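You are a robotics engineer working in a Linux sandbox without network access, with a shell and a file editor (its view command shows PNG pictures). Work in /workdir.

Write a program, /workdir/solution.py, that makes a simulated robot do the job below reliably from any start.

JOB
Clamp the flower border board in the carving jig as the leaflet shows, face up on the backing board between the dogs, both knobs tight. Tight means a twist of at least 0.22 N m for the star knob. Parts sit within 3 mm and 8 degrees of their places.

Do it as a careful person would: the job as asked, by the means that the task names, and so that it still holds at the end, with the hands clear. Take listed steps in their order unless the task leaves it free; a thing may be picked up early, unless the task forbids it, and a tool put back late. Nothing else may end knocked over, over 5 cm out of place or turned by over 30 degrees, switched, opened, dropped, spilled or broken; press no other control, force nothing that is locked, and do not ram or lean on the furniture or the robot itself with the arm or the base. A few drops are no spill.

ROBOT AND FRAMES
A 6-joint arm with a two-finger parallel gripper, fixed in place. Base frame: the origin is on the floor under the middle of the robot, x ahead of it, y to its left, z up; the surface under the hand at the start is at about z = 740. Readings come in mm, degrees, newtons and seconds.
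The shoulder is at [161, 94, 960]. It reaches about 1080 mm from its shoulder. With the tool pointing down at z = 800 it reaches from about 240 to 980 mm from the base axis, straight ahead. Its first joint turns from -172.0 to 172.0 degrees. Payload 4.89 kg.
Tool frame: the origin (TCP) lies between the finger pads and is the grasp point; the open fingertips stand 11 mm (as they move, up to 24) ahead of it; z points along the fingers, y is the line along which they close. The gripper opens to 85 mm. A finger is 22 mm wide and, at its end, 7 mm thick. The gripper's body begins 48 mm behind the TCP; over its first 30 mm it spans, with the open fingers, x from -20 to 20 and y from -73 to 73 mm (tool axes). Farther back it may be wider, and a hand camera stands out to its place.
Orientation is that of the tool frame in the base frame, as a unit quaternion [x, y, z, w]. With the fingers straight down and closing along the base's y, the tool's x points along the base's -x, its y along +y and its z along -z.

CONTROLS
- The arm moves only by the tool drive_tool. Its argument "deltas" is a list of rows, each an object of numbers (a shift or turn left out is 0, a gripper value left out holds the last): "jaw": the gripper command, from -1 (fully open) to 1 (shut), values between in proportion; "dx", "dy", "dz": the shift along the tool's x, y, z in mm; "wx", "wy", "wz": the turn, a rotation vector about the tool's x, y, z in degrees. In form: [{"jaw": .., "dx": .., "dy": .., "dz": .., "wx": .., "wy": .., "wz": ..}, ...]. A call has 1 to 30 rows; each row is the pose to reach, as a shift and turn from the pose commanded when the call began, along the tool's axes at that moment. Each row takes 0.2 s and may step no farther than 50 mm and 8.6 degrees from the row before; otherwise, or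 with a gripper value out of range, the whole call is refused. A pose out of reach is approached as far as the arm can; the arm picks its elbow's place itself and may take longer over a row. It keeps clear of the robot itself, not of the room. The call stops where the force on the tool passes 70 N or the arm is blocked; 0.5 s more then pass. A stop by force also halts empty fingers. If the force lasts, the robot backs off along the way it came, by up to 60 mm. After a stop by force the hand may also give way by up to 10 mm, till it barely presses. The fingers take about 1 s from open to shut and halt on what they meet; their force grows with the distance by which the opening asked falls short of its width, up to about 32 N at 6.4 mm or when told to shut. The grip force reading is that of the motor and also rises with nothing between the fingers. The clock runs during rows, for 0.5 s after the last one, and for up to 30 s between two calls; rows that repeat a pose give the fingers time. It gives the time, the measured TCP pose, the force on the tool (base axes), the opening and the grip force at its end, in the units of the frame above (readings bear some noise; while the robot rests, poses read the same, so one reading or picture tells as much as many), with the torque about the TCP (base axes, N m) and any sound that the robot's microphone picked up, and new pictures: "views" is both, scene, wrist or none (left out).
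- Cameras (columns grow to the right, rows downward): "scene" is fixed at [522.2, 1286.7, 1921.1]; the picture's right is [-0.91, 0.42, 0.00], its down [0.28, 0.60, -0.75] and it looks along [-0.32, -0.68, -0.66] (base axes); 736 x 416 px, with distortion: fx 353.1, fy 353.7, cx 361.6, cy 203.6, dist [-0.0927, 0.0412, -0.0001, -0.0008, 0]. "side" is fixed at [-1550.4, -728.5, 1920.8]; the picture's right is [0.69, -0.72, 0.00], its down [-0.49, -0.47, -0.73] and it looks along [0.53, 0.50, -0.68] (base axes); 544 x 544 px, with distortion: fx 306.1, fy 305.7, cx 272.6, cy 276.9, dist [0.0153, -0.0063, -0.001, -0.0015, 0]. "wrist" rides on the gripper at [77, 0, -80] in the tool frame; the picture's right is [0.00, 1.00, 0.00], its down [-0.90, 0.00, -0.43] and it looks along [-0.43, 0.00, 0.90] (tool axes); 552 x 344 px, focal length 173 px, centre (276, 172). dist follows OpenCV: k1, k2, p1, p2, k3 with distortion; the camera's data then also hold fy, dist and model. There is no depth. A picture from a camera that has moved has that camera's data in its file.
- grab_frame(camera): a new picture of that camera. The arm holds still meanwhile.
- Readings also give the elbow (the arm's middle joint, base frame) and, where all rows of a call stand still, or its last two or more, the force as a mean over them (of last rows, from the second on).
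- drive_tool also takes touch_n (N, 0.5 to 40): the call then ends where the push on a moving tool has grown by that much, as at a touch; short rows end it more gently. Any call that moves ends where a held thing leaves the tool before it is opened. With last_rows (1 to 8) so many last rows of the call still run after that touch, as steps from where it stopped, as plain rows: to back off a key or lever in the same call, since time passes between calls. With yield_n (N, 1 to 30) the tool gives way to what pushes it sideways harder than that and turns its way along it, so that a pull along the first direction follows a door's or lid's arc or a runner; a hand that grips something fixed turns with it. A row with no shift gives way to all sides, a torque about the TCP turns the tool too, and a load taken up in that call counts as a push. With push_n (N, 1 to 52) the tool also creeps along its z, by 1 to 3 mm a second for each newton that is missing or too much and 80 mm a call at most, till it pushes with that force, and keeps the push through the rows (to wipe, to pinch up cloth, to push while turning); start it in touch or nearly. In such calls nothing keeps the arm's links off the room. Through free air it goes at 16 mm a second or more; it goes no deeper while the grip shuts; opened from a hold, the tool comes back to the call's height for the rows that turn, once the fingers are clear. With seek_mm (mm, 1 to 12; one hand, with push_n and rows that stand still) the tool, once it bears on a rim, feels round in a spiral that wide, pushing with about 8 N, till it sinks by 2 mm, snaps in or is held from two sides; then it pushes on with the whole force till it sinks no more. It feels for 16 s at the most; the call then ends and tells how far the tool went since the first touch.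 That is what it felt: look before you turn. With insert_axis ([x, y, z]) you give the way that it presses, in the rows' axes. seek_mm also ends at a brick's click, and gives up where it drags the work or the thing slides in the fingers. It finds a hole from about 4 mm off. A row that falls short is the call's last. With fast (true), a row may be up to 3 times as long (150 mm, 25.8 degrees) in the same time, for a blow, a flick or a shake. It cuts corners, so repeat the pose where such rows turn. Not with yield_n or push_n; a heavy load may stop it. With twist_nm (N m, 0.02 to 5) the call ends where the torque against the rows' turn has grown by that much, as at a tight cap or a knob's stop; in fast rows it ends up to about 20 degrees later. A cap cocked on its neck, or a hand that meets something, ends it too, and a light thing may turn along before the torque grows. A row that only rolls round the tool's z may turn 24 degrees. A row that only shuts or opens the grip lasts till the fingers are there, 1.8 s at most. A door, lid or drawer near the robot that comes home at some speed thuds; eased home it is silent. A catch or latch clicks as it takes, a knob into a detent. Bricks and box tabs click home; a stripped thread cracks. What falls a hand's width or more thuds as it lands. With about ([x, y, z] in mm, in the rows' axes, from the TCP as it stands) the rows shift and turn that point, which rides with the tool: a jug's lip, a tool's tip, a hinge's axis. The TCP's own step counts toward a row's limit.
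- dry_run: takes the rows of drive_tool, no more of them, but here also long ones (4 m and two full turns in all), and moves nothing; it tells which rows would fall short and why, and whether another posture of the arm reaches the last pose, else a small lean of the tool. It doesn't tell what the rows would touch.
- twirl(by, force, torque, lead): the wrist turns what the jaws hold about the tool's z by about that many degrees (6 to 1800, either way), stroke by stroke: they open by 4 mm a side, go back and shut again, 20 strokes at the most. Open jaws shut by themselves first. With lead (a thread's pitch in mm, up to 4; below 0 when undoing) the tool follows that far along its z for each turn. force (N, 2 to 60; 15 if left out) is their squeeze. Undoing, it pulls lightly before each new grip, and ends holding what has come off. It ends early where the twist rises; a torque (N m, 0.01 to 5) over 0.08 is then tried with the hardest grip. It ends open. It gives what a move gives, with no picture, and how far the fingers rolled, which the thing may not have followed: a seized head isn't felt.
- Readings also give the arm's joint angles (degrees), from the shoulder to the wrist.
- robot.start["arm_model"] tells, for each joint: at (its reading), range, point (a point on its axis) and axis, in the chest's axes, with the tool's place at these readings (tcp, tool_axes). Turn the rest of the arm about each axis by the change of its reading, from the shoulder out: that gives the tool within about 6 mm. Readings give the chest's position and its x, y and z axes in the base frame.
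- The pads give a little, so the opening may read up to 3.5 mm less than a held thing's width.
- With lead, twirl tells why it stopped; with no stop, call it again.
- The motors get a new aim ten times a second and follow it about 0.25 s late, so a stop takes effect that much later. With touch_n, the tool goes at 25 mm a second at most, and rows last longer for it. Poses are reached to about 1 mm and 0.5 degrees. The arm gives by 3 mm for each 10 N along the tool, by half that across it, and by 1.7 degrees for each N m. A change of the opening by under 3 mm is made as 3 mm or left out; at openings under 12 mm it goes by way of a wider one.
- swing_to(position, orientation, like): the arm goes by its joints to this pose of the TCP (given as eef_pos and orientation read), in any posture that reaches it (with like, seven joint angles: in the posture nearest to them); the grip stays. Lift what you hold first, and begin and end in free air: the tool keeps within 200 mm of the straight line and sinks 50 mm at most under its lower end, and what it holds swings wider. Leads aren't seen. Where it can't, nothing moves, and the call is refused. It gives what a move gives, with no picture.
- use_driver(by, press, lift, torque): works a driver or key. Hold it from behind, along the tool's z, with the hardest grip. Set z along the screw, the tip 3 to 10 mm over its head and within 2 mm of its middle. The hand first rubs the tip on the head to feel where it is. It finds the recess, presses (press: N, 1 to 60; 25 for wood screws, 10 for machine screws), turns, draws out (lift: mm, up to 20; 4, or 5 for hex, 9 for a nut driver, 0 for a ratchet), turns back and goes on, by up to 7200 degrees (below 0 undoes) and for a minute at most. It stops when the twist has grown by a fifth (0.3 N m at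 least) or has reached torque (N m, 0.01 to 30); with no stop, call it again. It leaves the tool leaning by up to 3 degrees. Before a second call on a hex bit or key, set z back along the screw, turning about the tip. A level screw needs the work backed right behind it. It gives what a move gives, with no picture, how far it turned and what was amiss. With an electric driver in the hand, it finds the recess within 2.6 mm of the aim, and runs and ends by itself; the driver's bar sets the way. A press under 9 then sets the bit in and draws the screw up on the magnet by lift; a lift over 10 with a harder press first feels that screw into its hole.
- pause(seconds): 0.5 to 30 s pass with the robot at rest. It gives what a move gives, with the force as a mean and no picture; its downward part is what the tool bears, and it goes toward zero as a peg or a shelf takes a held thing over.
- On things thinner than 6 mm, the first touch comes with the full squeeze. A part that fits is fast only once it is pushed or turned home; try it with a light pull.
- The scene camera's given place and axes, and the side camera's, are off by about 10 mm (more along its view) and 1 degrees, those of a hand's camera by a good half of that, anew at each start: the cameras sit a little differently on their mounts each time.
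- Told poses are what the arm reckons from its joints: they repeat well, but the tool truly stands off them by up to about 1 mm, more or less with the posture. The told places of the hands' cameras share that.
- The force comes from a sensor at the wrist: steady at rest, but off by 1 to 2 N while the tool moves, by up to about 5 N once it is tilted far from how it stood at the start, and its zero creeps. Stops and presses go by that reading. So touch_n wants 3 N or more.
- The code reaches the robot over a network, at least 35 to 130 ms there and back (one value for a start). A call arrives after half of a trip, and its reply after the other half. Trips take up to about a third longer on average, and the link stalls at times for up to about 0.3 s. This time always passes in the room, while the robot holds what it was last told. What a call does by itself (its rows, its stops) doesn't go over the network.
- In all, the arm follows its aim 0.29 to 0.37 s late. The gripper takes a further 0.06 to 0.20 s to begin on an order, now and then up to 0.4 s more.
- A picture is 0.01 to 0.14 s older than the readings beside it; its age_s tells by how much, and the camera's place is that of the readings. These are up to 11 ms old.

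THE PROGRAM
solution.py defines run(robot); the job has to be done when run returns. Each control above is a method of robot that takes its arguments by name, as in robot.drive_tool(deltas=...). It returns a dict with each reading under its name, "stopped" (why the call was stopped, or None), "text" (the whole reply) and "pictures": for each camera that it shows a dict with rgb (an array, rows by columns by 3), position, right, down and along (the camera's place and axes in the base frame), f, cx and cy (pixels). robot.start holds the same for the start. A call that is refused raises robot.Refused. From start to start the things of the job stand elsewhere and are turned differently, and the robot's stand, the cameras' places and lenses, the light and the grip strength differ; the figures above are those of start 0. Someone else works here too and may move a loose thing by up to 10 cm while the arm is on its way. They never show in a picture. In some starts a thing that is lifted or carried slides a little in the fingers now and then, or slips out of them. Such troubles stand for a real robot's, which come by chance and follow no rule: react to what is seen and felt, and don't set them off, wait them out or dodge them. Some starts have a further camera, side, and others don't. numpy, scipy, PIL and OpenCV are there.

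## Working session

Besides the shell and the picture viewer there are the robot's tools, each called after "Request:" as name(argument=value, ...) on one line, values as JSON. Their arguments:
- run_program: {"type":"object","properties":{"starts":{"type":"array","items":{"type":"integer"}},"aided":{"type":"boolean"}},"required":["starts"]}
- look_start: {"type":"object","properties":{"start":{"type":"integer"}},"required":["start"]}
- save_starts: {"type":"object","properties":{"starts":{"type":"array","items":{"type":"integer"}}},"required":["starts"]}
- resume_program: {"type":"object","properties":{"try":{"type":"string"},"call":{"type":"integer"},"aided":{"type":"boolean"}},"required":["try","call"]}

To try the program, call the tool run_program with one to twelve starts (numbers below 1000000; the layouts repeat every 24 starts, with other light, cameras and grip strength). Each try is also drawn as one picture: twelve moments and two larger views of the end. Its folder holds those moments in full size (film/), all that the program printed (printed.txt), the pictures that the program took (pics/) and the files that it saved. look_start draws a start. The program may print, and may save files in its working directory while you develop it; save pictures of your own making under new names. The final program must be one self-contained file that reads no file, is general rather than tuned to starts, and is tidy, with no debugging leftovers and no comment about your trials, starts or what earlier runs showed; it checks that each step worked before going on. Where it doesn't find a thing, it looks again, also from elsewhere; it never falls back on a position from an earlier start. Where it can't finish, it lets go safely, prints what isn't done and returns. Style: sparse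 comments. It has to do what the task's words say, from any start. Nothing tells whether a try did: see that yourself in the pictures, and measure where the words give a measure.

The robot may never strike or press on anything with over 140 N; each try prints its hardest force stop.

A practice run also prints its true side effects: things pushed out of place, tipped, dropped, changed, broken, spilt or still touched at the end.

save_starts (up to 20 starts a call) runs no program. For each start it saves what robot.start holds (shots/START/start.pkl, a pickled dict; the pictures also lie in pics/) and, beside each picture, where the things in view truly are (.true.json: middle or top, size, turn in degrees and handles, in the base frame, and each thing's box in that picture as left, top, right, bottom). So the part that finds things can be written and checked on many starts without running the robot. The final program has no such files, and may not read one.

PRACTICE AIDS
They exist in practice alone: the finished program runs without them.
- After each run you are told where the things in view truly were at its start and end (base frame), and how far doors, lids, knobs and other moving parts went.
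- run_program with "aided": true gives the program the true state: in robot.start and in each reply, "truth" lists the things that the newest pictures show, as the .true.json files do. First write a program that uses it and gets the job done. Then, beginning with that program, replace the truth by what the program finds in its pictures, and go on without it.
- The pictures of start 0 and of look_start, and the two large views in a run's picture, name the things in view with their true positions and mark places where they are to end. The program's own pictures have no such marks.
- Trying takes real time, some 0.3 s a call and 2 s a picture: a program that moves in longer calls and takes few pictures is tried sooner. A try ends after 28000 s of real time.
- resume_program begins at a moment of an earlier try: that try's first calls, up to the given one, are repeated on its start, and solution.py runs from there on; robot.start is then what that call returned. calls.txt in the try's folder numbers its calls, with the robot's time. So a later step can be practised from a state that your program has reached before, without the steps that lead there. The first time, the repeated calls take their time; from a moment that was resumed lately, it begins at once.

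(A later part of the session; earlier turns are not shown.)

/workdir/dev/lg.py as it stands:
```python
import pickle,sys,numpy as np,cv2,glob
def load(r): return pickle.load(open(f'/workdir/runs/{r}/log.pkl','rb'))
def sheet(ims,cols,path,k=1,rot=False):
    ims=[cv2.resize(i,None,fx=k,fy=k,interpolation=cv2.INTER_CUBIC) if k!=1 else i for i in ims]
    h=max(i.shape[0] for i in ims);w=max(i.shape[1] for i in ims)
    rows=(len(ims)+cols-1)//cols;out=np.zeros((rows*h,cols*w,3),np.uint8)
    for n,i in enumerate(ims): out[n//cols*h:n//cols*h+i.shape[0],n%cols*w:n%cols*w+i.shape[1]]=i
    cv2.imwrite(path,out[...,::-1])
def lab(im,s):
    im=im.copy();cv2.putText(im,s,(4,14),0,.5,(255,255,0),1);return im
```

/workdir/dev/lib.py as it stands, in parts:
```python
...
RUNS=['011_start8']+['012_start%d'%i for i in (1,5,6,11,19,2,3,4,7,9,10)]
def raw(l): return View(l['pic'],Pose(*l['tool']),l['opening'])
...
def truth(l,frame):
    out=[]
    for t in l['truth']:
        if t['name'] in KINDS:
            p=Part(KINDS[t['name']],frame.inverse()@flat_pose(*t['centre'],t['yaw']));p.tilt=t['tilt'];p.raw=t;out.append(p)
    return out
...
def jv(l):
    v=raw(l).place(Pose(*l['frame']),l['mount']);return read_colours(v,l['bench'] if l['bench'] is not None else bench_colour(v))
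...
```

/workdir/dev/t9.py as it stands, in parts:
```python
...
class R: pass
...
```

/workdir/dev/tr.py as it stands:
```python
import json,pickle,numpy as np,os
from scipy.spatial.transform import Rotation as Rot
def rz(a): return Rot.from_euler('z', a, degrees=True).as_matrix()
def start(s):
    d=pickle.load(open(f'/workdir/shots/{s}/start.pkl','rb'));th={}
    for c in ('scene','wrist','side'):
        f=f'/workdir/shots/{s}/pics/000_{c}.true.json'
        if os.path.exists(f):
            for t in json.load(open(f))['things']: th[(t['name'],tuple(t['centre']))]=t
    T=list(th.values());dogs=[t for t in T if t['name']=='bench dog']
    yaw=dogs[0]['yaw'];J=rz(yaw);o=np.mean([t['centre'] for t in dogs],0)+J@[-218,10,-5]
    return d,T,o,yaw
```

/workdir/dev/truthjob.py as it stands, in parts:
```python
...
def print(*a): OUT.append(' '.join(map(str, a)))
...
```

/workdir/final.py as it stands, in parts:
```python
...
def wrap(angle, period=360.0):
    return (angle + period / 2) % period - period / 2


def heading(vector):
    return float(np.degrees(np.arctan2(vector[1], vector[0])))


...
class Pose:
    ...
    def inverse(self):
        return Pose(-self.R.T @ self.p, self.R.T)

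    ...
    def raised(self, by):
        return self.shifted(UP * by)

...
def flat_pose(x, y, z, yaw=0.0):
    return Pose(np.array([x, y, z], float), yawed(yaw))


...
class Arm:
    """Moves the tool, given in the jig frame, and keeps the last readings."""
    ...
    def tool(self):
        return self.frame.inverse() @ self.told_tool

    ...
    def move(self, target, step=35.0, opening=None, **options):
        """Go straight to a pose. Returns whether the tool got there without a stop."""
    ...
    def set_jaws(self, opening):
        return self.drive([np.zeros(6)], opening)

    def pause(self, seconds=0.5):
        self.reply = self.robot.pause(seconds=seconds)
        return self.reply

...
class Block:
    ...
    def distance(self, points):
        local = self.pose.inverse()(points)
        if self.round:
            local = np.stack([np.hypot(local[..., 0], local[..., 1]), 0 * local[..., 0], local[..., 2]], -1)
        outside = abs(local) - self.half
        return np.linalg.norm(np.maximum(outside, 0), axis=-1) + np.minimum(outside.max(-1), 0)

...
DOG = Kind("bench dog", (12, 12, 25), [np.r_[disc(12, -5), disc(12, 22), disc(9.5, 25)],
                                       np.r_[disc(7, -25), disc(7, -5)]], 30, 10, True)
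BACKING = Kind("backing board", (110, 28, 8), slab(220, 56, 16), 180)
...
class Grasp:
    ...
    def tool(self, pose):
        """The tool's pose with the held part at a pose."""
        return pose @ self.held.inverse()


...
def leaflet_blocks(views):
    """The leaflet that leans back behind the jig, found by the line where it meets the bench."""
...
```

```bash
cd /workdir; grep -n '' runs/017_start5/out.txt | sed -n 48,100p | grep -v 'fit \|reach_for\|check_grip' | cut -c1-200; cd dev; cat > t12.py <<'E'
from lib import *
L=load('017_start5');last=None
for i,l in enumerate(L[:62]):
    if i<36: continue
    fr=Pose(*l['frame'])
    d=[(p.pose.p.round(0).tolist(),p.tilt) for p in truth(l,fr) if p.kind is DOG and (p.tilt>2 or p.pose.p[1]<0)]
    if d!=last: print(i,l['tag'],round(l['t']),d)
    last=d
E
python t12.py
```

```text
51:116 t207 L38 pick (bench dog[217.4, -90.3, 5.0]y0t0 G[2.9, 0.0, 27.4]w24/40) = True w24.0 tilt-12 
54:      > 121 drive_tool 220.2 ['the tool went since the first touch: [-1.2, 0.1, 0.0]']
55:121 t220 L39 lower (P[65.0, -41.0, 5.0] True) = True w24.0 atP[65.0, -40.9, 5.1] tilt-13 
57:124 t223 L40 seen_in_place (bench dog P[65.0, -41.0, 5.0]) = bench dog[64.9, -41.1, 5.0]y0t0  
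58:124 t223 L40 choose (backing board[0.0, 0.0, 8.0]y0t0) = (backing board[114.6, 170.7, -18.0]y6t0 G[0.0, 0.0, 14.5]w56/72 P[0.0, 0.0, 8.0] True)  
62:131 t235 L42 pick (backing board[114.6, 170.7, -18.0]y6t0 G[0.0, 0.0, 14.5]w56/72) = True w56.0 tilt-0 
65:135 t244 L43 lower (P[0.0, 0.0, 8.0] True) = True w56.0 atP[-0.1, 0.1, 5.5] tilt-0 
68:145 t260 L47 seen_in_place (backing board P[0.0, 0.0, 8.0]) = None  
69:160 t287 L53 survey () = None (flower board[-161.0, 149.7, -16.0]y-6t0 backing board[3.0, -0.2, 8.0]y-0t0 clamp bar[-327.4, 56.8, -18.0]y73t0 star knob[-222.6, -48.0, -15.0]y37t0 star knob[-178.5, 
70:   TRUE bench dog [91.0, -167.0, -14.0] tilt 90 off 130.0
71:   TRUE clamp bar [-268.0, -213.0, -18.0] tilt 0 off 3.1
72:160 t287 L53 choose (backing board[0.0, 0.0, 8.0]y0t0) = (backing board[3.0, -0.2, 8.0]y-0t0 G[0.0, 0.0, 14.5]w56/72 P[0.0, 0.0, 8.0] True)  
76:167 t297 L55 pick (backing board[3.0, -0.2, 8.0]y-0t0 G[0.0, 0.0, 14.5]w56/72) = True w56.0 tilt0 
79:171 t304 L56 lower (P[0.0, 0.0, 8.0] True) = True w56.0 atP[0.1, -0.5, 7.9] tilt-0 
81:174 t307 L57 seen_in_place (backing board P[0.0, 0.0, 8.0]) = backing board[0.1, -0.1, 8.0]y0t0  
82:174 t307 L57 choose (flower board[0.0, 0.0, 26.0]y0t0) = (flower board[-161.0, 149.7, -16.0]y-6t0 G[0.0, 0.0, 13.0]w56/72 P[0.0, 0.0, 26.0] True)  
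86:178 t311 L59 pick (flower board[-161.0, 149.7, -16.0]y-6t0 G[0.0, 0.0, 13.0]w56/72) = False w72.3 tilt-0 
87:193 t339 L65 survey () = None (flower board[-228.0, 195.1, -16.0]y-6t0 clamp bar[-327.5, 57.2, -18.0]y72t0 star knob[-222.7, -47.7, -15.0]y37t0 star knob[-178.5, -113.3, -15.0]y31t0 clamp bar[-268.
88:   TRUE bench dog [91.0, -167.0, -14.0] tilt 90 off 130.0
89:   TRUE clamp bar [-268.0, -213.0, -18.0] tilt 0 off 2.8
90:193 t339 L65 choose (flower board[0.0, 0.0, 26.0]y0t0) = (flower board[-228.0, 195.1, -16.0]y-6t0 G[0.0, 0.0, 13.0]w56/72 P[0.0, 0.0, 26.0] True)  
94:200 t351 L67 pick (flower board[-228.0, 195.1, -16.0]y-6t0 G[0.0, 0.0, 13.0]w56/72) = True w56.0 tilt-0 
97:204 t360 L68 lower (P[0.0, 0.0, 26.0] True) = True w56.0 atP[-0.1, -0.5, 26.2] tilt0 
99:207 t363 L69 seen_in_place (flower board P[0.0, 0.0, 26.0]) = flower board[0.3, 0.0, 26.0]y0t0  
100:207 t363 L69 choose (clamp bar[118.0, 0.0, 44.0]y0t0) = (clamp bar[-327.5, 57.2, -18.0]y72t0 G[0.0, 0.0, 18.4]w28/44 P[118.0, 0.0, 44.0] True)  
36 reach_for 200 [([-65.0, -41.0, 5.0], 0), ([219.0, -92.0, 5.0], 0)]
38 check_grip 210 [([-65.0, -41.0, 5.0], 0), ([65.0, -40.0, 46.0], 1)]
39 seen_in_place 223 [([-65.0, -41.0, 5.0], 0), ([65.0, -42.0, 5.0], 0)]
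43 seen_in_place 246 [([-64.0, 42.0, 6.0], 4), ([-65.0, -43.0, 4.0], 2), ([86.0, -139.0, -14.0], 88)]
44 seen_in_place 251 [([-64.0, -41.0, 5.0], 0), ([91.0, -167.0, -14.0], 90)]
```

```bash
cd /workdir; sed -n 59,68p runs/017_start5/out.txt | cut -c1-200; sed -n 130,139p runs/017_start5/calls.txt; cd dev; cat > t12.py <<'E'
from lib import *
L=load('017_start5')
for i in (42,43):
    l=L[i];fr=Pose(*l['frame']);print(l['n'],(fr.inverse()@Pose(*l['tool'])).p,[(p.kind.name[:5],p.pose.p.round(1).tolist(),p.tilt,p.raw['yaw']) for p in truth(l,fr) if p.kind in(DOG,BACKING)])
print(L[42]['frame'],L[42]['load'])
sheet([L[i]['pic']['rgb'] for i in (39,42,43,44)],2,'/workdir/v/a.png',1.2)
E
python t12.py
```

```text
    fit reach_for q1.00 [0.6, -0.7, 0.0] [0.0, 0.0, -0.1]
    fit reach_for q1.00 [0.2, -0.3, 0.0] [0.0, 0.0, 0.0]
129 t231 L42 reach_for (backing board[114.6, 170.7, -18.0]y6t0 G[0.0, 0.0, 14.5]w56/72) = True  
131 t235 L42 pick (backing board[114.6, 170.7, -18.0]y6t0 G[0.0, 0.0, 14.5]w56/72) = True w56.0 tilt-0 
    fit check_grip q0.92 [0.0, 0.2, 0.3] [-0.0, 0.2, -0.2]
134 t239 L43 check_grip () = None G[-0.4, 0.0, 14.5]w56/72 
135 t244 L43 lower (P[0.0, 0.0, 8.0] True) = True w56.0 atP[-0.1, 0.1, 5.5] tilt-0 
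    fit seen_in_place q0.98 [2.8, -0.7, 0.0] [0.0, 0.0, -0.3]
    fit seen_in_place q0.95 [3.0, -0.5, 0.0] [0.0, 0.0, -0.3]
145 t260 L47 seen_in_place (backing board P[0.0, 0.0, 8.0]) = None  
130 233.0 s drive_tool
131 234.7 s drive_tool
132 236.5 s drive_tool
133 238.6 s drive_tool
134 238.7 s grab_frame
135 243.5 s drive_tool
136 244.6 s drive_tool
137 246.1 s drive_tool
138 246.2 s grab_frame
139 247.5 s drive_tool
134 [ -0.07  -0.22 110.05] [('backi', [0.5, -0.5, 94.7], 1, -135.0), ('bench', [65.6, 40.4, 4.7], 0, 44.0), ('bench', [-64.5, 40.6, 4.7], 0, 44.0), ('bench', [-64.6, -41.4, 4.7], 0, 45.0), ('bench', [65.5, -41.6, 4.7], 0, 45.0)]
138 [ 0.01 -0.   94.85] [('backi', [3.3, -0.5, 7.7], 0, -135.0), ('bench', [66.3, 41.1, 4.7], 0, 62.0), ('bench', [-64.5, 42.0, 5.7], 4, 36.0), ('bench', [-64.6, -42.8, 3.7], 2, 18.0), ('bench', [85.8, -138.5, -14.3], 88, -32.0)]
(array([ 730.29, -194.  ,  766.25]), array([[ 0.71, -0.71,  0.  ],
       [ 0.71,  0.71,  0.  ],
       [ 0.  ,  0.  ,  1.  ]])) ('backing board', array([-0.39,  0.  , 14.45]), array([[ 1.,  0.,  0.],
       [-0., -1.,  0.],
       [ 0.,  0., -1.]]))
```

View /workdir/v/a.png

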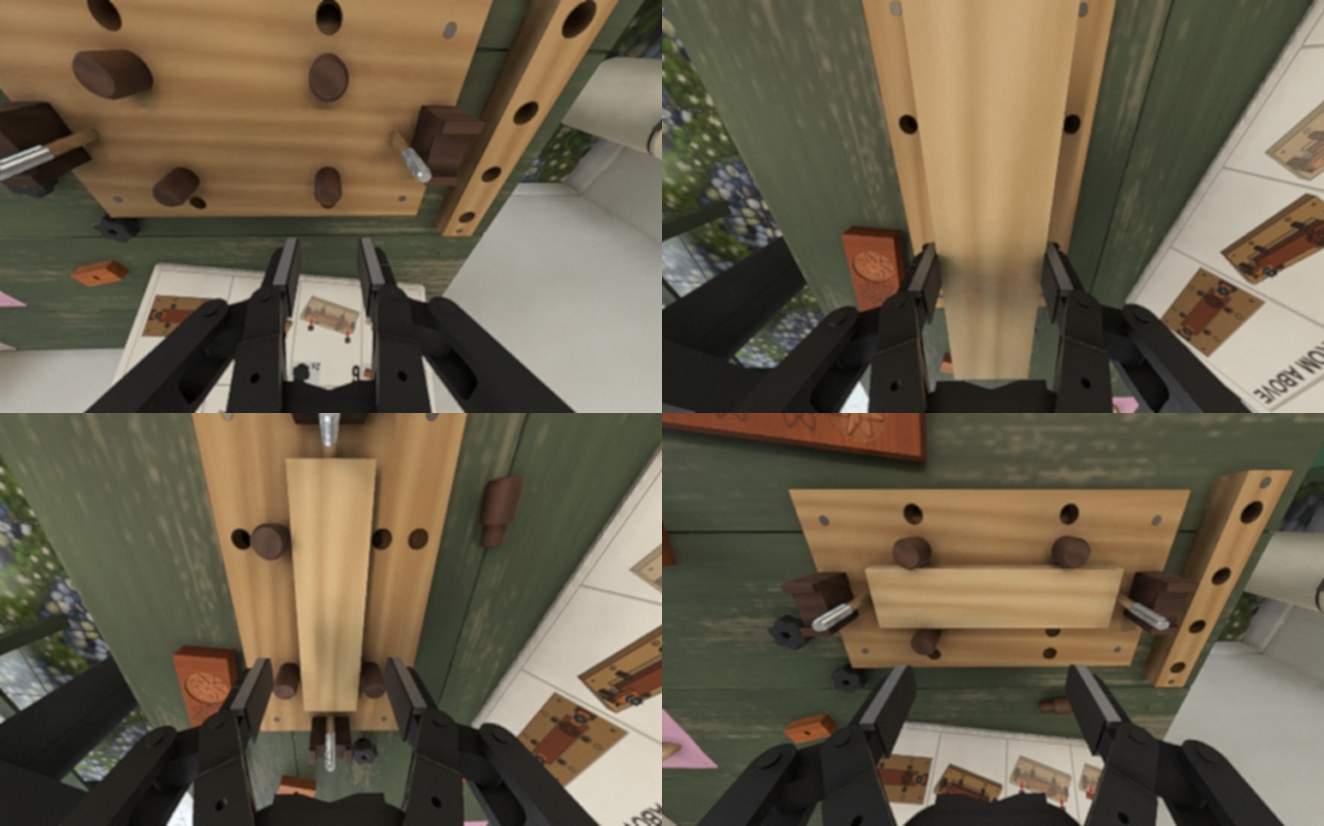

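```bash
cd /workdir; cat > dev/exp.py <<'E'

def run(robot):
    arm = Arm(robot); arm.pause()
    arm.frame = flat_pose(730.29, -194.0, 766.25, 45.03)
    def st(tag):
        r = arm.reply
        T = robot.grab_frame(camera='wrist')['truth']
        print(tag, r['t'], arm.tool.p.round(1), 'F', r['ft_force'], r['ft_torque'], 'w', r['gripper_width'], str(r['stopped'])[:40], [(arm.frame.inverse()(t['centre']).round(0).tolist(), t['tilt'], t['yaw']) for t in T if t['name'] in ('bench dog', 'pale backing board')])
    st('begin')
    t = arm.tool
    arm.move(t.raised(8 + 14.45 - 6 - t.p[2]), 5, touch_n=6); st('low')
    arm.pause(); st('wait')
    arm.set_jaws(66); st('open')
    arm.pause(); st('wait')
    arm.move(arm.tool.raised(75), 25); st('up')
E
cat final.py dev/exp.py > solution.py
```

```text
(no output)
```

Request:
resume_program(try="017_start5", call=134, aided=true)

```text
start 5: the program ran to its end; ended at 249 s after 12 calls; force stops 0; side effects: none; picture: runs/018_start5/film.png
truly, at the start (base frame, mm): pale backing board middle [692.0, 8.0, 748.0], turned -129.0 degrees; flower border board middle [511.0, -202.0, 750.0], turned -141.0 degrees; bench dog middle [835.0, 11.0, 771.0], turned 45.0 degrees; bench dog middle [873.0, -28.0, 771.0], turned 45.0 degrees; bench dog middle [911.0, -66.0, 771.0], turned 45.0 degrees; bench dog middle [950.0, -104.0, 771.0], turned 45.0 degrees; clamp bar middle [692.0, -534.0, 748.0], turned 61.0 degrees; clamp bar middle [460.0, -385.0, 748.0], turned 118.0 degrees; star knob middle [685.0, -400.0, 751.0], turned 15.0 degrees; star knob middle [607.0, -385.0, 751.0], turned 22.0 degrees
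truly, at the end (base frame, mm): pale backing board middle [730.0, -193.0, 774.0], turned -135.0 degrees; flower border board middle [511.0, -202.0, 750.0], turned -141.0 degrees; bench dog middle [748.0, -119.0, 771.0], turned 44.0 degrees; bench dog middle [656.0, -211.0, 771.0], turned 44.0 degrees; bench dog middle [714.0, -269.0, 771.0], turned 45.0 degrees; bench dog middle [806.0, -177.0, 771.0], turned 45.0 degrees; clamp bar middle [692.0, -534.0, 748.0], turned 61.0 degrees; clamp bar middle [460.0, -385.0, 748.0], turned 118.0 degrees; star knob middle [685.0, -400.0, 751.0], turned 15.0 degrees; star knob middle [607.0, -385.0, 751.0], turned 22.0 degrees; carving jig leaflet middle [969.0, -420.0, 873.0], turned -145.0 degrees
begin 239.7 [ 1.0e-01 -0.0e+00  1.1e+02] F [0.0, -0.4, -1.4] [0.03, -0.01, 0.01] w 56.0 None [([1.0, -1.0, 95.0], 0, -135.0), ([66.0, 40.0, 5.0], 0, 44.0), ([-65.0, 41.0, 5.0], 0, 44.0), ([-65.0, -41.0, 5.0], 0, 45.0), ([66.0, -42.0, 5.0], 0, 45.0)]
low 244.4 [-0.1  0.6 22.5] F [-0.1, 0.2, 0.5] [-0.09, 0.0, 0.01] w 56.0 stopped in row 20: the force on the tool [([1.0, 1.0, 8.0], 0, -135.0), ([66.0, 40.0, 5.0], 0, 44.0), ([-65.0, 41.0, 5.0], 0, 44.0), ([-65.0, -41.0, 5.0], 0, 45.0), ([66.0, -42.0, 5.0], 0, 45.0)]
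wait 245.5 [-0.2  0.6 22.5] F [-0.7, 0.2, -0.9] [0.01, -0.11, 0.0] w 56.0 None [([1.0, 1.0, 8.0], 0, -135.0), ([66.0, 40.0, 5.0], 0, 44.0), ([-65.0, 41.0, 5.0], 0, 44.0), ([-65.0, -41.0, 5.0], 0, 45.0), ([66.0, -42.0, 5.0], 0, 45.0)]
open 246.7 [-0.3  0.7 22.5] F [-0.6, -0.3, -0.2] [0.04, -0.08, 0.0] w 66.6 None [([1.0, 1.0, 8.0], 0, -135.0), ([66.0, 40.0, 5.0], 0, 44.0), ([-65.0, 41.0, 5.0], 0, 44.0), ([-65.0, -41.0, 5.0], 0, 45.0), ([66.0, -42.0, 5.0], 0, 45.0)]
wait 247.8 [-0.3  0.7 22.5] F [-0.5, -0.1, -0.3] [0.01, -0.08, 0.0] w 66.6 None [([1.0, 1.0, 8.0], 0, -135.0), ([66.0, 40.0, 5.0], 0, 44.0), ([-65.0, 41.0, 5.0], 0, 44.0), ([-65.0, -41.0, 5.0], 0, 45.0), ([66.0, -42.0, 5.0], 0, 45.0)]
up 249.4 [ 0.1  0.8 97.5] F [0.2, 0.3, -0.7] [-0.04, 0.02, 0.01] w 66.6 None [([1.0, 1.0, 8.0], 0, -135.0), ([66.0, 40.0, 5.0], 0, 44.0), ([-65.0, 41.0, 5.0], 0, 44.0), ([-65.0, -41.0, 5.0], 0, 45.0), ([66.0, -42.0, 5.0], 0, 45.0)]
```

```bash
cd /workdir; python - <<'E'
s=open('dev/exp.py').read()
s=s.replace("arm = Arm(robot); arm.pause()","arm = Arm(robot)").replace("""    t = arm.tool
    arm.move(t.raised(8 + 14.45 - 6 - t.p[2]), 5, touch_n=6); st('low')
""","    print(robot.start['text'][-300:])\n")
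open('dev/exp.py','w').write(s)
E
cat final.py dev/exp.py > solution.py
```

```text
(no output)
```

Request:
resume_program(try="017_start5", call=135, aided=true)

```text
start 5: the program ran to its end; ended at 249 s after 9 calls; force stops 0; side effects: none; picture: runs/019_start5/film.png
truly, at the start (base frame, mm): pale backing board middle [692.0, 8.0, 748.0], turned -129.0 degrees; flower border board middle [511.0, -202.0, 750.0], turned -141.0 degrees; bench dog middle [835.0, 11.0, 771.0], turned 45.0 degrees; bench dog middle [873.0, -28.0, 771.0], turned 45.0 degrees; bench dog middle [911.0, -66.0, 771.0], turned 45.0 degrees; bench dog middle [950.0, -104.0, 771.0], turned 45.0 degrees; clamp bar middle [692.0, -534.0, 748.0], turned 61.0 degrees; clamp bar middle [460.0, -385.0, 748.0], turned 118.0 degrees; star knob middle [685.0, -400.0, 751.0], turned 15.0 degrees; star knob middle [607.0, -385.0, 751.0], turned 22.0 degrees
truly, at the end (base frame, mm): pale backing board middle [732.0, -194.0, 774.0], turned -136.0 degrees; flower border board middle [511.0, -202.0, 750.0], turned -141.0 degrees; bench dog middle [748.0, -119.0, 771.0], turned 55.0 degrees; bench dog middle [656.0, -211.0, 771.0], turned 23.0 degrees; bench dog middle [714.0, -269.0, 771.0], turned 56.0 degrees; bench dog middle [833.0, -173.0, 778.0], turned 84.0 degrees; clamp bar middle [692.0, -534.0, 748.0], turned 61.0 degrees; clamp bar middle [460.0, -385.0, 748.0], turned 118.0 degrees; star knob middle [607.0, -385.0, 751.0], turned 22.0 degrees; carving jig leaflet middle [969.0, -420.0, 873.0], turned -145.0 degrees
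begin 243.5 [ 0.2  0.2 20. ] F [-0.3, -1.1, 0.3] [-0.01, -0.05, 0.02] w 56.0 stopped in row 20: the force on the tool [([5.0, 1.0, 11.0], 1, -135.0), ([66.0, 40.0, 5.0], 0, 56.0), ([-65.0, 41.0, 5.0], 0, 49.0), ([-65.0, -41.0, 5.0], 0, 44.0), ([66.0, -42.0, 5.0], 0, 35.0)]
 allow a turn about the tool's z of: [60.0, -280.0]
chest position: [-0.2, 0.1, 960.0]
chest axes: [[1.0, 0.0, 0.0], [0.0, 1.0, 0.0], [0.0, 0.0, 1.0]]
stopped in row 20: the force on the tool changed by as much as was asked; the commanded pose now lies on the row's line, as far along as the tool got
wait 244.6 [ 0.2  0.2 20. ] F [0.0, -0.4, -0.2] [-0.03, -0.04, 0.02] w 56.0 None [([5.0, 1.0, 11.0], 1, -135.0), ([66.0, 40.0, 5.0], 0, 56.0), ([-65.0, 41.0, 5.0], 0, 49.0), ([-65.0, -41.0, 5.0], 0, 44.0), ([66.0, -42.0, 5.0], 0, 35.0)]
open 245.8 [ 0.2  0.2 20. ] F [-0.3, -0.4, -0.5] [0.03, -0.03, 0.01] w 65.9 None [([1.0, -1.0, 8.0], 0, -136.0), ([66.0, 40.0, 5.0], 0, 55.0), ([-65.0, 41.0, 5.0], 0, 23.0), ([-65.0, -41.0, 5.0], 0, 56.0), ([87.0, -58.0, 12.0], 90, 84.0)]
wait 246.9 [ 0.2  0.2 20. ] F [-0.2, -0.5, -0.2] [0.04, -0.02, 0.01] w 65.9 None [([1.0, -1.0, 8.0], 0, -136.0), ([66.0, 40.0, 5.0], 0, 55.0), ([-65.0, 41.0, 5.0], 0, 23.0), ([-65.0, -41.0, 5.0], 0, 56.0), ([87.0, -58.0, 12.0], 90, 84.0)]
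up 248.5 [ 0.1  0.3 95.2] F [-0.5, -0.4, -1.3] [0.04, -0.06, 0.0] w 66.6 None [([1.0, -1.0, 8.0], 0, -136.0), ([66.0, 40.0, 5.0], 0, 55.0), ([-65.0, 41.0, 5.0], 0, 23.0), ([-65.0, -41.0, 5.0], 0, 56.0), ([87.0, -58.0, 12.0], 90, 84.0)]
```

```bash
cd /workdir; python dev/ev.py 017_start7 017_start11 017_start13 | cut -c1-130 | awk 'NR<130'
```

```text
== 017_start7
FORCED DROP dog P[-1.5,37,119] 4 10
31 t65 L11 lower False w0.0 atP[-1.5,37,93.7] tilt0
53 t109 L20 survey dog[94.1,21.9,12]y0t90
   TRUE dog [94,22,12] tilt 90 off 0.3
   TRUE dog [217,-91,5] tilt 0 off 2.7
53 t109 L20 choose (dog[217.6,71.2,5]y0t0 G[0,0,25.6]w24/40 P[-65,41,5] True)
60 t123 L22 pick True w24.0 tilt0 q1.00 q0.93
65 t134 L23 lower True w24.0 atP[-65.4,40.7,4.8] tilt0 q0.90
68 t137 L24 seen_in_place dog[-65.1,41.5,5]y0t0 q1.00
FORCED DROP dog P[-64.7,-40.4,70.2] 6 10
95 t179 L30 lower False w0.0 atP[-64.7,-40.5,44.3] tilt-0
124 t239 L42 survey dog[-11.4,-57.9,12]y180t90 dog[96.2,18.9,12]y-15t90
   TRUE dog [96,19,12] tilt 90 off 0.3
   TRUE dog [-12,-59,12] tilt 90 off 0.9
124 t239 L42 choose (dog[-11.4,-57.9,12]y180t90 G[-9.9,0,26.5]w24/40 P[-65,-41,5] True)
132 t257 L44 pick True w23.5 tilt-30 q0.95 q0.82
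136 t265 L45 lower True w23.5 atP[-65.1,-41.2,4.8] tilt60 q0.89
139 t267 L46 seen_in_place dog[-64.3,-40.7,5]y180t0 q1.00
FORCED DROP bar P[-187.3,18.2,115] 0 13
229 t437 L72 lower False w0.0 atP[-187.1,18.2,96.2] tilt0
236 t448 L74 survey
236 t448 L74 choose (bar[-274.5,23,-18]y164t0 G[0,0,18.4]w28/44 P[118,0,44] True)
243 t459 L76 pick True w27.9 tilt0 q0.99 q0.91
248 t469 L77 lower True w27.9 atP[117,-0.2,44.1] tilt0 q0.90
251 t471 L78 seen_in_place bar[117,-0.2,44]y180t0 q0.90
FORCED DROP bar P[-149.6,-3.2,114.5] 4 9
261 t489 L80 lower False w0.0 atP[-149.8,-3.3,95.9] tilt0
269 t501 L82 survey
269 t501 L82 choose (bar[-241.4,-9.5,-18]y6t0 G[0,0,13.7]w60/76 P[-118,0,44] True)
276 t512 L84 pick True w60.1 tilt-0 q1.00 q0.98
280 t519 L85 lower True w60.1 atP[-117.8,-0.1,43.8] tilt-0 q0.81
283 t521 L86 seen_in_place bar[-117.3,-0.1,44]y-0t0 q0.94
302 t551 L92 pick False w50.4 tilt0 q0.96 q0.00
308 t560 L94 survey
308 t560 L94 choose (knob[-251.8,-32.4,-15]y-16t0 G[0,0,18.8]w34.4/50.4 P[-118,0,70] True)
315 t570 L96 pick True w34.3 tilt-0 q0.98 q0.97
320 t577 L97 lower True w34.3 atP[-118.6,0.5,72.2] tilt2 q0.74
323 t580 L98 seen_in_place knob[-117.9,-0,70]y1t0 q0.99
== 017_start11
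FORCED DROP dog P[-65,41.1,118.4] 6 10
32 t68 L11 lower False w0.0 atP[-65,41.5,92.4] tilt0
54 t114 L20 survey dog[65.5,30.2,12]y0t90
   TRUE dog [65,30,12] tilt 90 off 0.8
54 t114 L20 choose (dog[217.7,70.9,5]y0t0 G[0,0,25.6]w24/40 P[-65,41,5] True)
61 t127 L22 pick True w24.1 tilt0 q0.98 q0.97
65 t135 L23 lower True w24.1 atP[-65.1,41.2,4.9] tilt-0 q0.84
68 t138 L24 seen_in_place dog[-64.7,41.9,5]y0t0 q1.00
78 t185 L26 lower False w24.1 atP[185,-2.4,104.6] tilt40
79 t186 L26 lower False w24.1 atP[183.8,-1.9,104.5] tilt40
80 t187 L26 lower False w24.1 atP[182.5,-0.3,102.9] tilt40
86 t202 L27 lower True w24.1 atP[-380.1,39.5,-1] tilt40 q0.97
115 t266 L39 survey dog[65.5,30.3,12]y0t90
   TRUE dog [65,30,12] tilt 90 off 0.8
115 t266 L39 choose (dog[219.5,-91.4,5]y0t0 G[-7,0,37.5]w24/40 P[65,41,5] True)  cpu48
123 t307 L41 pick True w24.1 tilt40 q1.00 q1.00
125 t311 L41 lower False w24.1 atP[197.7,-60.1,116.7] tilt40
126 t312 L41 lower False w24.1 atP[196.6,-58.3,116.8] tilt40
127 t313 L41 lower False w24.1 atP[195.7,-56.8,115.8] tilt40
130 t321 L42 lower True w24.1 atP[-340.1,159.6,-1] tilt40 q1.00
166 t400 L57 survey dog[65.4,30.2,12]y0t90
   TRUE dog [65,30,12] tilt 90 off 0.7
166 t400 L57 choose (dog[-340,159.6,-1]y0t0 G[-7,0,37.5]w24/40 P[65,41,5] True)  cpu128
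173 t441 L59 pick True w24.1 tilt40 q0.98 q1.00
179 t459 L60 lower False w24.1 atP[61.9,39.5,29.4] tilt41 q0.86
184 t469 L61 lower False w24.1 atP[64.6,44.5,20.5] tilt40 q0.63
189 t479 L62 lower False w24.1 atP[64.7,47.7,16.3] tilt41 q0.64
194 t492 L63 lower True w24.1 atP[-339.8,159.3,-7] tilt40 q0.60
229 t569 L78 survey dog[65.3,39.4,12]y0t90 dog[-339.4,168.4,-14]y90t90
   TRUE dog [65,39,11] tilt 82 off 1.0
   TRUE dog [-339,168,-14] tilt 90 off 0.5
229 t569 L78 choose (dog[-339.4,168.4,-14]y90t90 G[-9.9,0,26.5]w24/40 P[65,41,5] True)
236 t583 L80 pick True w24.1 tilt-30 q0.96 q0.97
242 t610 L81 lower False w23.4 atP[61.2,42.7,46.7] tilt60 q0.75
247 t632 L82 lower False w23.4 atP[63.4,40.2,44.1] tilt59 q0.82
252 t654 L83 lower False w23.4 atP[65.4,40.6,44.9] tilt57 q0.78
256 t663 L84 lower True w23.4 atP[-340.5,159.9,-4.8] tilt57 q0.93
294 t745 L99 survey dog[65.9,39.7,12]y15t90
   TRUE dog [66,40,11] tilt 82 off 1.1
294 t745 L99 choose (dog[-341,159.7,-1]y0t0 G[-5,0,27.1]w24/40 P[65,41,5] True)  cpu4
301 t762 L101 pick True w23.4 tilt0 q0.99 q0.97
306 t786 L102 lower False w23.4 atP[61.5,41.1,46.9] tilt-0 q0.65
311 t808 L103 lower False w23.4 atP[65.8,41.1,46.6] tilt-0 q0.73
316 t829 L104 lower False w23.4 atP[64.2,40.1,46.5] tilt0 q0.67
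321 t840 L105 lower True w23.4 atP[-339.9,160.1,-1.7] tilt-1 q0.78
356 t916 L120 survey dog[65.2,43.2,12]y15t90
   TRUE dog [64,43,11] tilt 82 off 1.3
356 t916 L120 choose (dog[65.2,43.2,12]y15t90 G[-9.9,0,26.5]w24/40 P[65,41,5] True)
363 t928 L122 pick True w24.1 tilt-30 q0.71 q0.61
368 t945 L123 lower False w24.1 atP[65.4,42,0.8] tilt57 q0.82
373 t954 L124 lower False w24.1 atP[65.5,41.2,0.5] tilt56 q0.85
378 t966 L125 lower False w24.1 atP[64.9,41.8,0.8] tilt56 q0.80
383 t978 L126 lower True w24.1 atP[-300.2,-40.2,-5.6] tilt56 q0.99
419 t1057 L141 survey
419 t1057 L141 choose (dog[-300.8,-40.1,-1]y0t0 G[0,0,25.6]w24/40 P[65,41,5] True)
427 t1071 L143 pick True w24.1 tilt0 q0.97 q0.96
432 t1100 L144 lower True w23.4 atP[64.9,40.9,4.5] tilt-1 q0.86
435 t1103 L145 seen_in_place dog[65.3,41.5,5]y0t0 q1.00
FORCED DROP dog P[2.3,-11.5,106] 8 14
461 t1145 L151 lower False w0.0 atP[2.3,-11.3,80.5] tilt0
484 t1189 L160 survey dog[-53.8,13,12]y-15t90
   TRUE dog [-54,13,12] tilt 90 off 0.6
484 t1189 L160 choose (dog[-53.8,13,12]y-15t90 G[-9.9,0,26.5]w24/40 P[65,-41,5] True)
491 t1202 L162 pick True w23.4 tilt-30 q0.90 q0.85
496 t1228 L163 lower True w23.4 atP[65.7,-41.1,4.9] tilt62 q0.89
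499 t1232 L164 seen_in_place dog[65,-40.5,5]y-30t0 q1.00
FORCED DROP flow P[0.2,-0.4,114.5] 3 7
523 t1271 L170 lower False w0.0 atP[-0,-0.4,101.6] tilt0
545 t1317 L179 survey flow[-53.4,130.1,1.9]y46t11
   TRUE flower border board [-54,130,2] tilt 11 off 0.5
545 t1317 L179 choose (flow[-53.4,130.1,1.9]y46t11 G[0,0,11.5]w56/72 P[0,0,26] True)
552 t1330 L181 pick True w56.0 tilt-0 q0.98 q1.00
556 t1339 L182 lower True w56.0 atP[0.7,-0.1,25.9] tilt8 q0.91
559 t1342 L183 seen_in_place flow[1.2,-0.3,26]y-0t0 q0.99
FORCED DROP bar P[95.2,-60.2,115.9] 0 6
570 t1361 L185 lower False w0.0 atP[98.2,-60.5,95.7] tilt-12
577 t1372 L187 survey
   TRUE bar [73,-128,-18] tilt 180 off 1.5
577 t1372 L187 choose (bar[74.4,-128.2,-18]y167t0 G[1.5,0,20.3]w28/44 P[118,0,44] True)
581 t1378 L189 pick False w44.8 tilt-12 q0.99 q0.00
587 t1389 L191 survey
   TRUE bar [9,-130,-18] tilt 180 off 0.7
587 t1389 L191 choose (bar[10,-129.5,-18]y165t0 G[0,0,18.4]w28/44 P[118,0,44] True)
594 t1400 L193 pick True w28.0 tilt-0 q0.94 q0.98
598 t1407 L194 lower True w28.0 atP[117.7,0.2,44.2] tilt0 q0.96
601 t1410 L195 seen_in_place bar[117.7,-0.1,44]y180t0 q0.93
FORCED DROP bar P[-118.1,0.6,114.2] 4 6
612 t1428 L197 lower False w0.0 atP[-118.1,0.6,95.6] tilt0
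629 t1457 L203 survey
```

```bash
cd /workdir/dev; cat t9.py | head -50; cat > t13.py <<'E'
from lib import *
L=load('017_start5')
for idx in ((7,8),(71,72)):
    vs=[jv(L[i]) for i in idx];print([L[i]['tag'] for i in idx])
    b=leaflet_blocks(vs);print(b[0].pose.p,heading(b[0].pose.R[:,0]), b[0].distance(np.array([[-268,-213,-18.]])))
fr=Pose(*L[7]['frame']);print(fr.inverse()([969,-420,873]),-145+135)
sheet([L[i]['pic']['rgb'] for i in (7,8,73,74)],2,'/workdir/v/a.png',1.2)
E
python t13.py
```

```text
from lib import *
from tr import start
class R: pass
def mk(s):
    d,T,o,yaw=start(s);r=R();r.start=d;j=Job(r);fr=j.arm.frame=flat_pose(*o,yaw)
    j.loose=[Part(KINDS[t['name']],fr.inverse()@flat_pose(*t['centre'],t['yaw']+180*('flower' in t['name']))) for t in T if t['name'] in KINDS]
    for t in T:
        P=fr.inverse()@flat_pose(*t['centre'],t['yaw'])
        if 'leaf' in t['name'] and P.p[0]>-300:
            y=yawed(heading(P.R[:,0])+180);pose=Pose(P.p+y@[0,96,-132],y@turn([35,0,0]));j.leaflet=[Block(pose.nudged([0,-20,165,0,0,0]),(330,20,165))]
    return j
def tl(p): return round(np.degrees(np.arcsin(p.R[2,0])))
def desc(c):
    if c is None: return 'NONE'
    p,g,goal,fin=c;return f"{p.kind.name.split()[0][:2]}{'' if fin else '*'}{tl(g.tool(p.pose))}/{tl(g.tool(goal))}"+(f"x{g.held.p[0]:.0f}" if abs(g.held.p[0])>3 and tl(g.tool(p.pose))==0 else '')+('n' if g.opening-g.width<10 else '')+('w' if g.width in(40,60) else '')
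if __name__=='__main__':
  for s in range(24):
    j=mk(s);out=[];t=time.process_time()
    for st in STEPS:
        c=j.choose(st);out.append(desc(c))
        if c: j.loose.remove(c[0]);j.placed.append(Part(st.kind,c[2]))
    print(s,len(j.leaflet),' '.join(out),'%.1f'%(time.process_time()-t))
['survey', 'survey']
[ -10.9  -342.68   97.69] -9.0 [-14.39]
['survey', 'survey']
[ -12.91 -343.24   97.69] -9.999999999999998 [-17.58]
[   8.45 -328.61  106.75] -10
```

View /workdir/v/a.png

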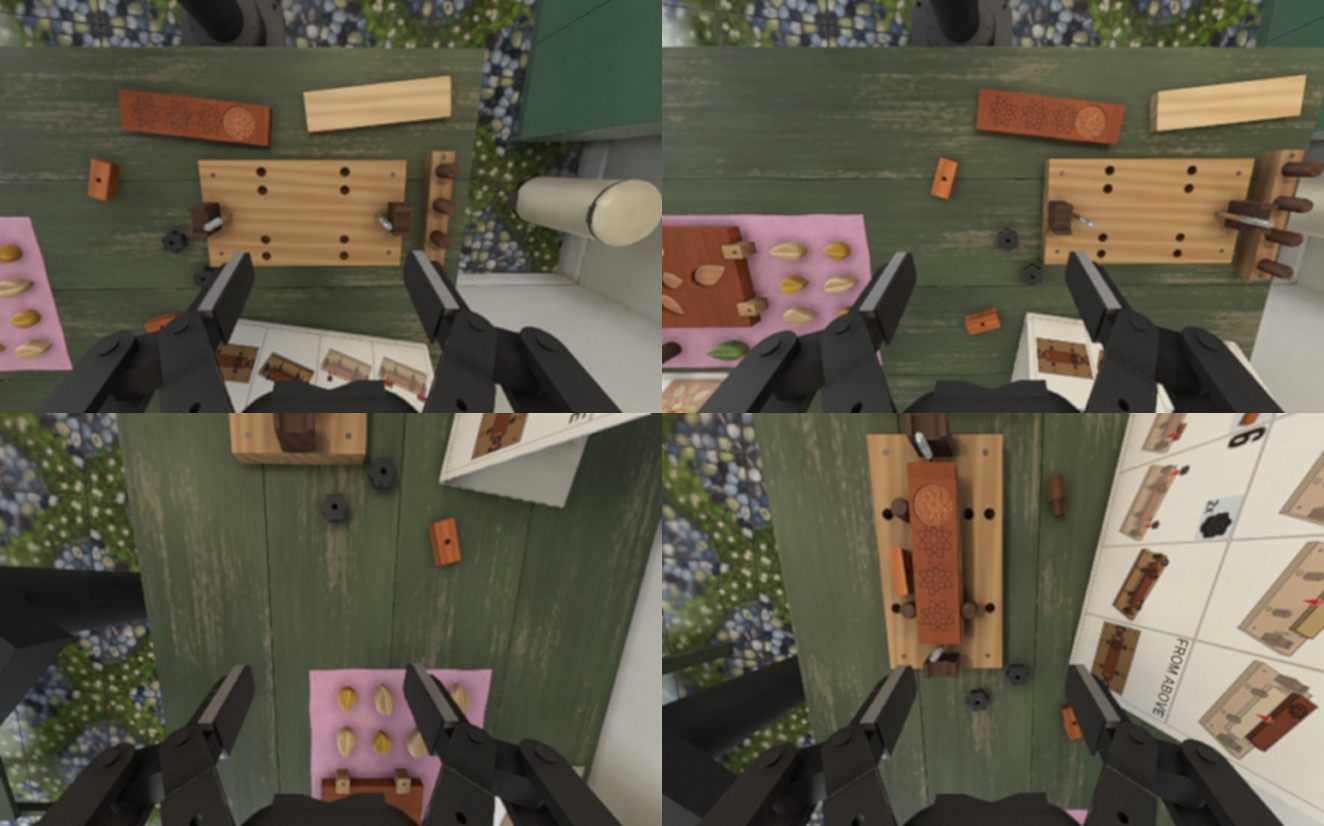

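```bash
cd /workdir; grep -n -B2 '^78 t185\|^125 t311\|^79 t186' runs/017_start11/out.txt | cut -c1-260; python dev/ev.py 017_start11 017_start13 | cut -c1-130 | awk 'NR>100' | head -50; cd dev; python - <<'E'
from lib import *
for r in RUNS+['017_start5','016_start10']:
    L=load(r)
    ts=[t for l in L[:12] for t in l['truth'] if 'jig leaf' in t['name']]
    if ts: print(r,ts[0]['size'],Pose(*L[11]['frame']).inverse()(ts[0]['centre']).round(),wrap(ts[0]['yaw']-heading(L[11]['frame'][1][:,0])+180).__round__())
E
```

```text
29-76 t181 L26 pick (bench dog[218.1, -36.8, 5.0]y0t0 G[-7.0, -0.0, 37.5]w24/40) = True w24.1 tilt40 
30-      > 78 drive_tool 184.8 ['out of reach, approached as far as the arm can: row 8 (row 8: joint 3 at its end (1 is at the shoulder); short']
31:78 t185 L26 lower (P[65.0, 41.0, 5.0] True) = False w24.1 atP[185.0, -2.4, 104.6] tilt40 
32-      > 79 drive_tool 185.9 ['out of reach, approached as far as the arm can: row 1 (row 1: joint 3 at its end (1 is at the shoulder); short']
33:79 t186 L26 lower (P[65.0, 41.0, 5.0] True) = False w24.1 atP[183.8, -1.9, 104.5] tilt40 
--
47-123 t307 L41 pick (bench dog[219.5, -91.4, 5.0]y0t0 G[-7.0, 0.0, 37.5]w24/40) = True w24.1 tilt40 
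48-      > 125 drive_tool 310.8 ['out of reach, approached as far as the arm can: row 5 (row 5: joint 3 at its end (1 is at the shoulder); short']
49:125 t311 L41 lower (P[65.0, 41.0, 5.0] True) = False w24.1 atP[197.7, -60.1, 116.7] tilt40 
689 t1560 L222 choose (knob[-263.8,-78.4,-6.6]y-38t90 G[0.7,0,19.3]w40/56 P[-118,0,70] True)
696 t1577 L224 pick True w39.5 tilt28 q0.82 q0.74
701 t1590 L225 lower True w39.5 atP[-119.6,1.8,71.3] tilt-63 q0.70
704 t1593 L226 seen_in_place knob[-118.2,0.2,70]y-61t0 q0.79
== 017_start13
90 t168 L27 pick False w41.2 tilt0 q0.99 q1.00
97 t181 L29 survey
97 t181 L29 choose (back[131,161.9,-18]y20t0 G[0,0,14.5]w56/72 P[0,0,8] True)
104 t194 L31 pick True w56.0 tilt0 q0.99 q1.00
108 t203 L32 lower True w56.0 atP[0.7,0,7.8] tilt0 q0.89
111 t206 L33 seen_in_place back[0.9,-0,8]y0t0 q0.99
120 t223 L35 lower False w10.8 atP[-148.1,168.7,93.2] tilt-0
127 t235 L37 survey
127 t235 L37 choose (flow[-148.6,170.2,-16]y-7t0 G[0,0,13]w56/72 P[0,0,26] True)
134 t248 L39 pick True w56.0 tilt0 q0.99 q1.00
FORCED DROP flow P[-63.2,73,115.5] 1 8
137 t253 L39 lower False w0.0 atP[-63.3,73,102.1] tilt-0
144 t266 L41 survey
144 t266 L41 choose (flow[-125.1,133.3,-16]y-3t0 G[-20,0,13]w56/64 P[0,0,26] True)
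151 t279 L43 pick True w56.0 tilt-0 q1.00 q1.00
155 t288 L44 lower True w56.0 atP[0.1,-0.2,25.9] tilt-0 q0.91
158 t291 L45 seen_in_place flow[0.2,0.1,26]y0t0 q0.95
FORCED DROP knob P[20.6,-7.5,129] 5 12
196 t354 L55 lower False w0.0 atP[20.5,-7.2,109.6] tilt0
203 t364 L57 survey
   TRUE knob [-234,-108,-14] tilt 0 off 2.6
203 t364 L57 choose (knob[-58.2,-13.4,47]y12t0 G[0,0,18.8]w34.4/50.4 P[118,0,70] True)
210 t376 L59 pick True w34.4 tilt0 q0.97 q0.98
212 t379 L59 lower False w0.0 atP[117.7,0,108.8] tilt0
219 t390 L61 survey
   TRUE knob [-234,-108,-14] tilt 0 off 2.6
219 t390 L61 choose (knob[70,-11,47]y4t0 G[0,0,18.8]w34.4/50.4 P[118,0,70] True)
226 t402 L63 pick True w34.4 tilt0 q0.95 q0.82
230 t408 L64 lower True w34.4 atP[117.6,-0.3,70.2] tilt0 q0.96
233 t411 L65 seen_in_place knob[117.9,-0.6,70]y0t0 q0.97
237 t416 L67 pick False w50.8 tilt-0 q0.94 q0.00
243 t426 L69 survey
243 t426 L69 choose (knob[-167.8,-145.1,-15]y35t0 G[0,0,18.8]w34.4/50.4 P[-118,0,70] True)
250 t436 L71 pick True w34.4 tilt0 q0.93 q0.88
255 t447 L72 lower True w34.4 atP[-118.2,1.5,70.4] tilt-0 q0.96
258 t450 L73 seen_in_place knob[-118,0.8,70]y61t0 q1.00
011_start8 [420.0, 193.0, 265.0] [ -11. -254.  107.] -2
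012_start1 [420.0, 193.0, 265.0] [ -45. -339.  107.] 0
012_start5 [420.0, 193.0, 265.0] [   9. -329.  107.] -10
012_start6 [420.0, 193.0, 265.0] [ -11. -351.  107.] 2
012_start11 [420.0, 193.0, 265.0] [ -30. -326.  107.] 1
012_start19 [420.0, 193.0, 265.0] [ -82. -317.  107.] -1
012_start2 [420.0, 193.0, 265.0] [ -85. -311.  107.] 4
012_start3 [420.0, 193.0, 265.0] [ -62. -339.  107.] -19
012_start4 [420.0, 193.0, 265.0] [ -59. -328.  107.] -6
012_start7 [420.0, 193.0, 265.0] [ -64. -267.  107.] 2
012_start9 [420.0, 193.0, 265.0] [   9. -326.  107.] -17
012_start10 [420.0, 193.0, 265.0] [ -48. -329.  107.] -7
017_start5 [420.0, 193.0, 265.0] [   8. -329.  107.] -10
016_start10 [420.0, 193.0, 265.0] [ -60. -330.  107.] -7
```

```bash
cd /workdir; grep -n -B4 -A1 '^90 t168' runs/017_start13/out.txt | cut -c1-200;  grep -A22 '^612 t1428' runs/017_start11/out.txt | grep -v 'fit \|reach_for\|check_grip' | cut -c1-220; cat dev/t10.py
```

```text
49-    fit reach_for q0.99 [0.5, -0.7, 0.0] [0.0, 0.0, 0.0]
50-    fit reach_for q1.00 [-0.2, -0.2, 0.0] [0.0, 0.0, -0.0]
51-88 t164 L27 reach_for (backing board[130.4, 163.5, -18.0]y20t0 G[0.0, 0.0, 14.5]w56/72) = True  
52-      > 90 drive_tool 168.0 ['stopped in row 5: the held thing left the tool; the commanded pose is now the measured one']
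53:90 t168 L27 pick (backing board[130.4, 163.5, -18.0]y20t0 G[0.0, 0.0, 14.5]w56/72) = False w41.2 tilt0 
54-97 t181 L29 survey () = None (flower board[-149.1, 167.6, -16.0]y-8t0 backing board[131.0, 161.9, -18.0]y20t0 clamp bar[-242.0, 57.6, -18.0]y122t0 clamp bar[-364.6, 26.9, -18.0]y117t0 star knob[-23
612 t1428 L197 lower (P[-118.0, 0.0, 44.0] True) = False w0.0 atP[-118.1, 0.6, 95.6] tilt0 
614 t1432 L197 put_aside () = None  
629 t1457 L203 survey () = None (star knob[-230.9, -109.6, -15.0]y23t0 star knob[-189.6, 5.6, -15.0]y8t0 clamp bar[-117.2, -55.3, 8.0]y127t0) 
   TRUE clamp bar [117.0, -0.0, 44.0] tilt 180 off 0.6
629 t1457 L203 choose (clamp bar[-118.0, 0.0, 44.0]y0t0) = (clamp bar[-117.2, -55.3, 8.0]y127t0 G[5.0, 0.0, 18.4]w28/44 P[-118.0, 0.0, 44.0] True)  
636 t1468 L205 pick (clamp bar[-117.2, -55.3, 8.0]y127t0 G[5.0, 0.0, 18.4]w28/44) = True w28.0 tilt0 
640 t1475 L206 lower (P[-118.0, 0.0, 44.0] True) = True w28.0 atP[-117.9, 0.2, 44.2] tilt-0 
643 t1478 L207 seen_in_place (clamp bar P[-118.0, 0.0, 44.0]) = clamp bar[-118.2, 0.3, 44.0]y-180t0  
643 t1478 L207 choose (star knob[118.0, 0.0, 70.0]y0t0) = (star knob[-189.6, 5.6, -15.0]y8t0 G[0.0, 0.0, 18.8]w34.4/50.4 P[118.0, 0.0, 70.0] True)  
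650 t1487 L209 pick (star knob[-189.6, 5.6, -15.0]y8t0 G[0.0, 0.0, 18.8]w34.4/50.4) = True w34.3 tilt0 
654 t1494 L210 lower (P[118.0, 0.0, 70.0] True) = True w34.3 atP[117.8, 0.1, 70.2] tilt0 
from t9 import *
rng=np.random.default_rng(int(sys.argv[1]))
for n in range(int(sys.argv[2])):
    s=rng.integers(24);j=mk(s);pose=Pose(np.array([-30,-175,-26.]),turn([35,0,0]));j.leaflet=[Block(pose.nudged([0,-20,165,0,0,0]),(330,20,165))]
    k=rng.choice([0,1,2,3,6,7,8,9])
    for st in STEPS[:k]:
        p=min([p for p in j.loose if p.kind is st.kind],key=lambda p:np.linalg.norm(p.pose.p-st.pose.p));j.loose.remove(p);j.placed.append(st)
    st=STEPS[k];j.loose=[p for p in j.loose if p.kind is not st.kind];ri=rng.integers(1,len(rests(st.kind))) if st.kind is not DOG else 1;rest=rests(st.kind)[ri]
    while True:
        xy=np.r_[rng.uniform(-250,270),rng.uniform(-170,200),0];z=level(xy[None],j.placed)[0]
        p=Part(st.kind,Pose(xy+UP*(z-Part(st.kind,Pose(np.zeros(3),rest)).bottom),yawed(rng.uniform(0,360))@rest))
        if clearance(p.surface,j.blocks())>-.1 and (level(p.points,j.placed)==z).mean()>.8: break
    j.loose.append(p);t=time.process_time();c=j.choose(st)
    print(s,st.kind.name,ri,p.pose.p.round(),round(heading(p.pose.R[:,2])),desc(c),'%.0fs'%(time.process_time()-t),flush=True)
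```

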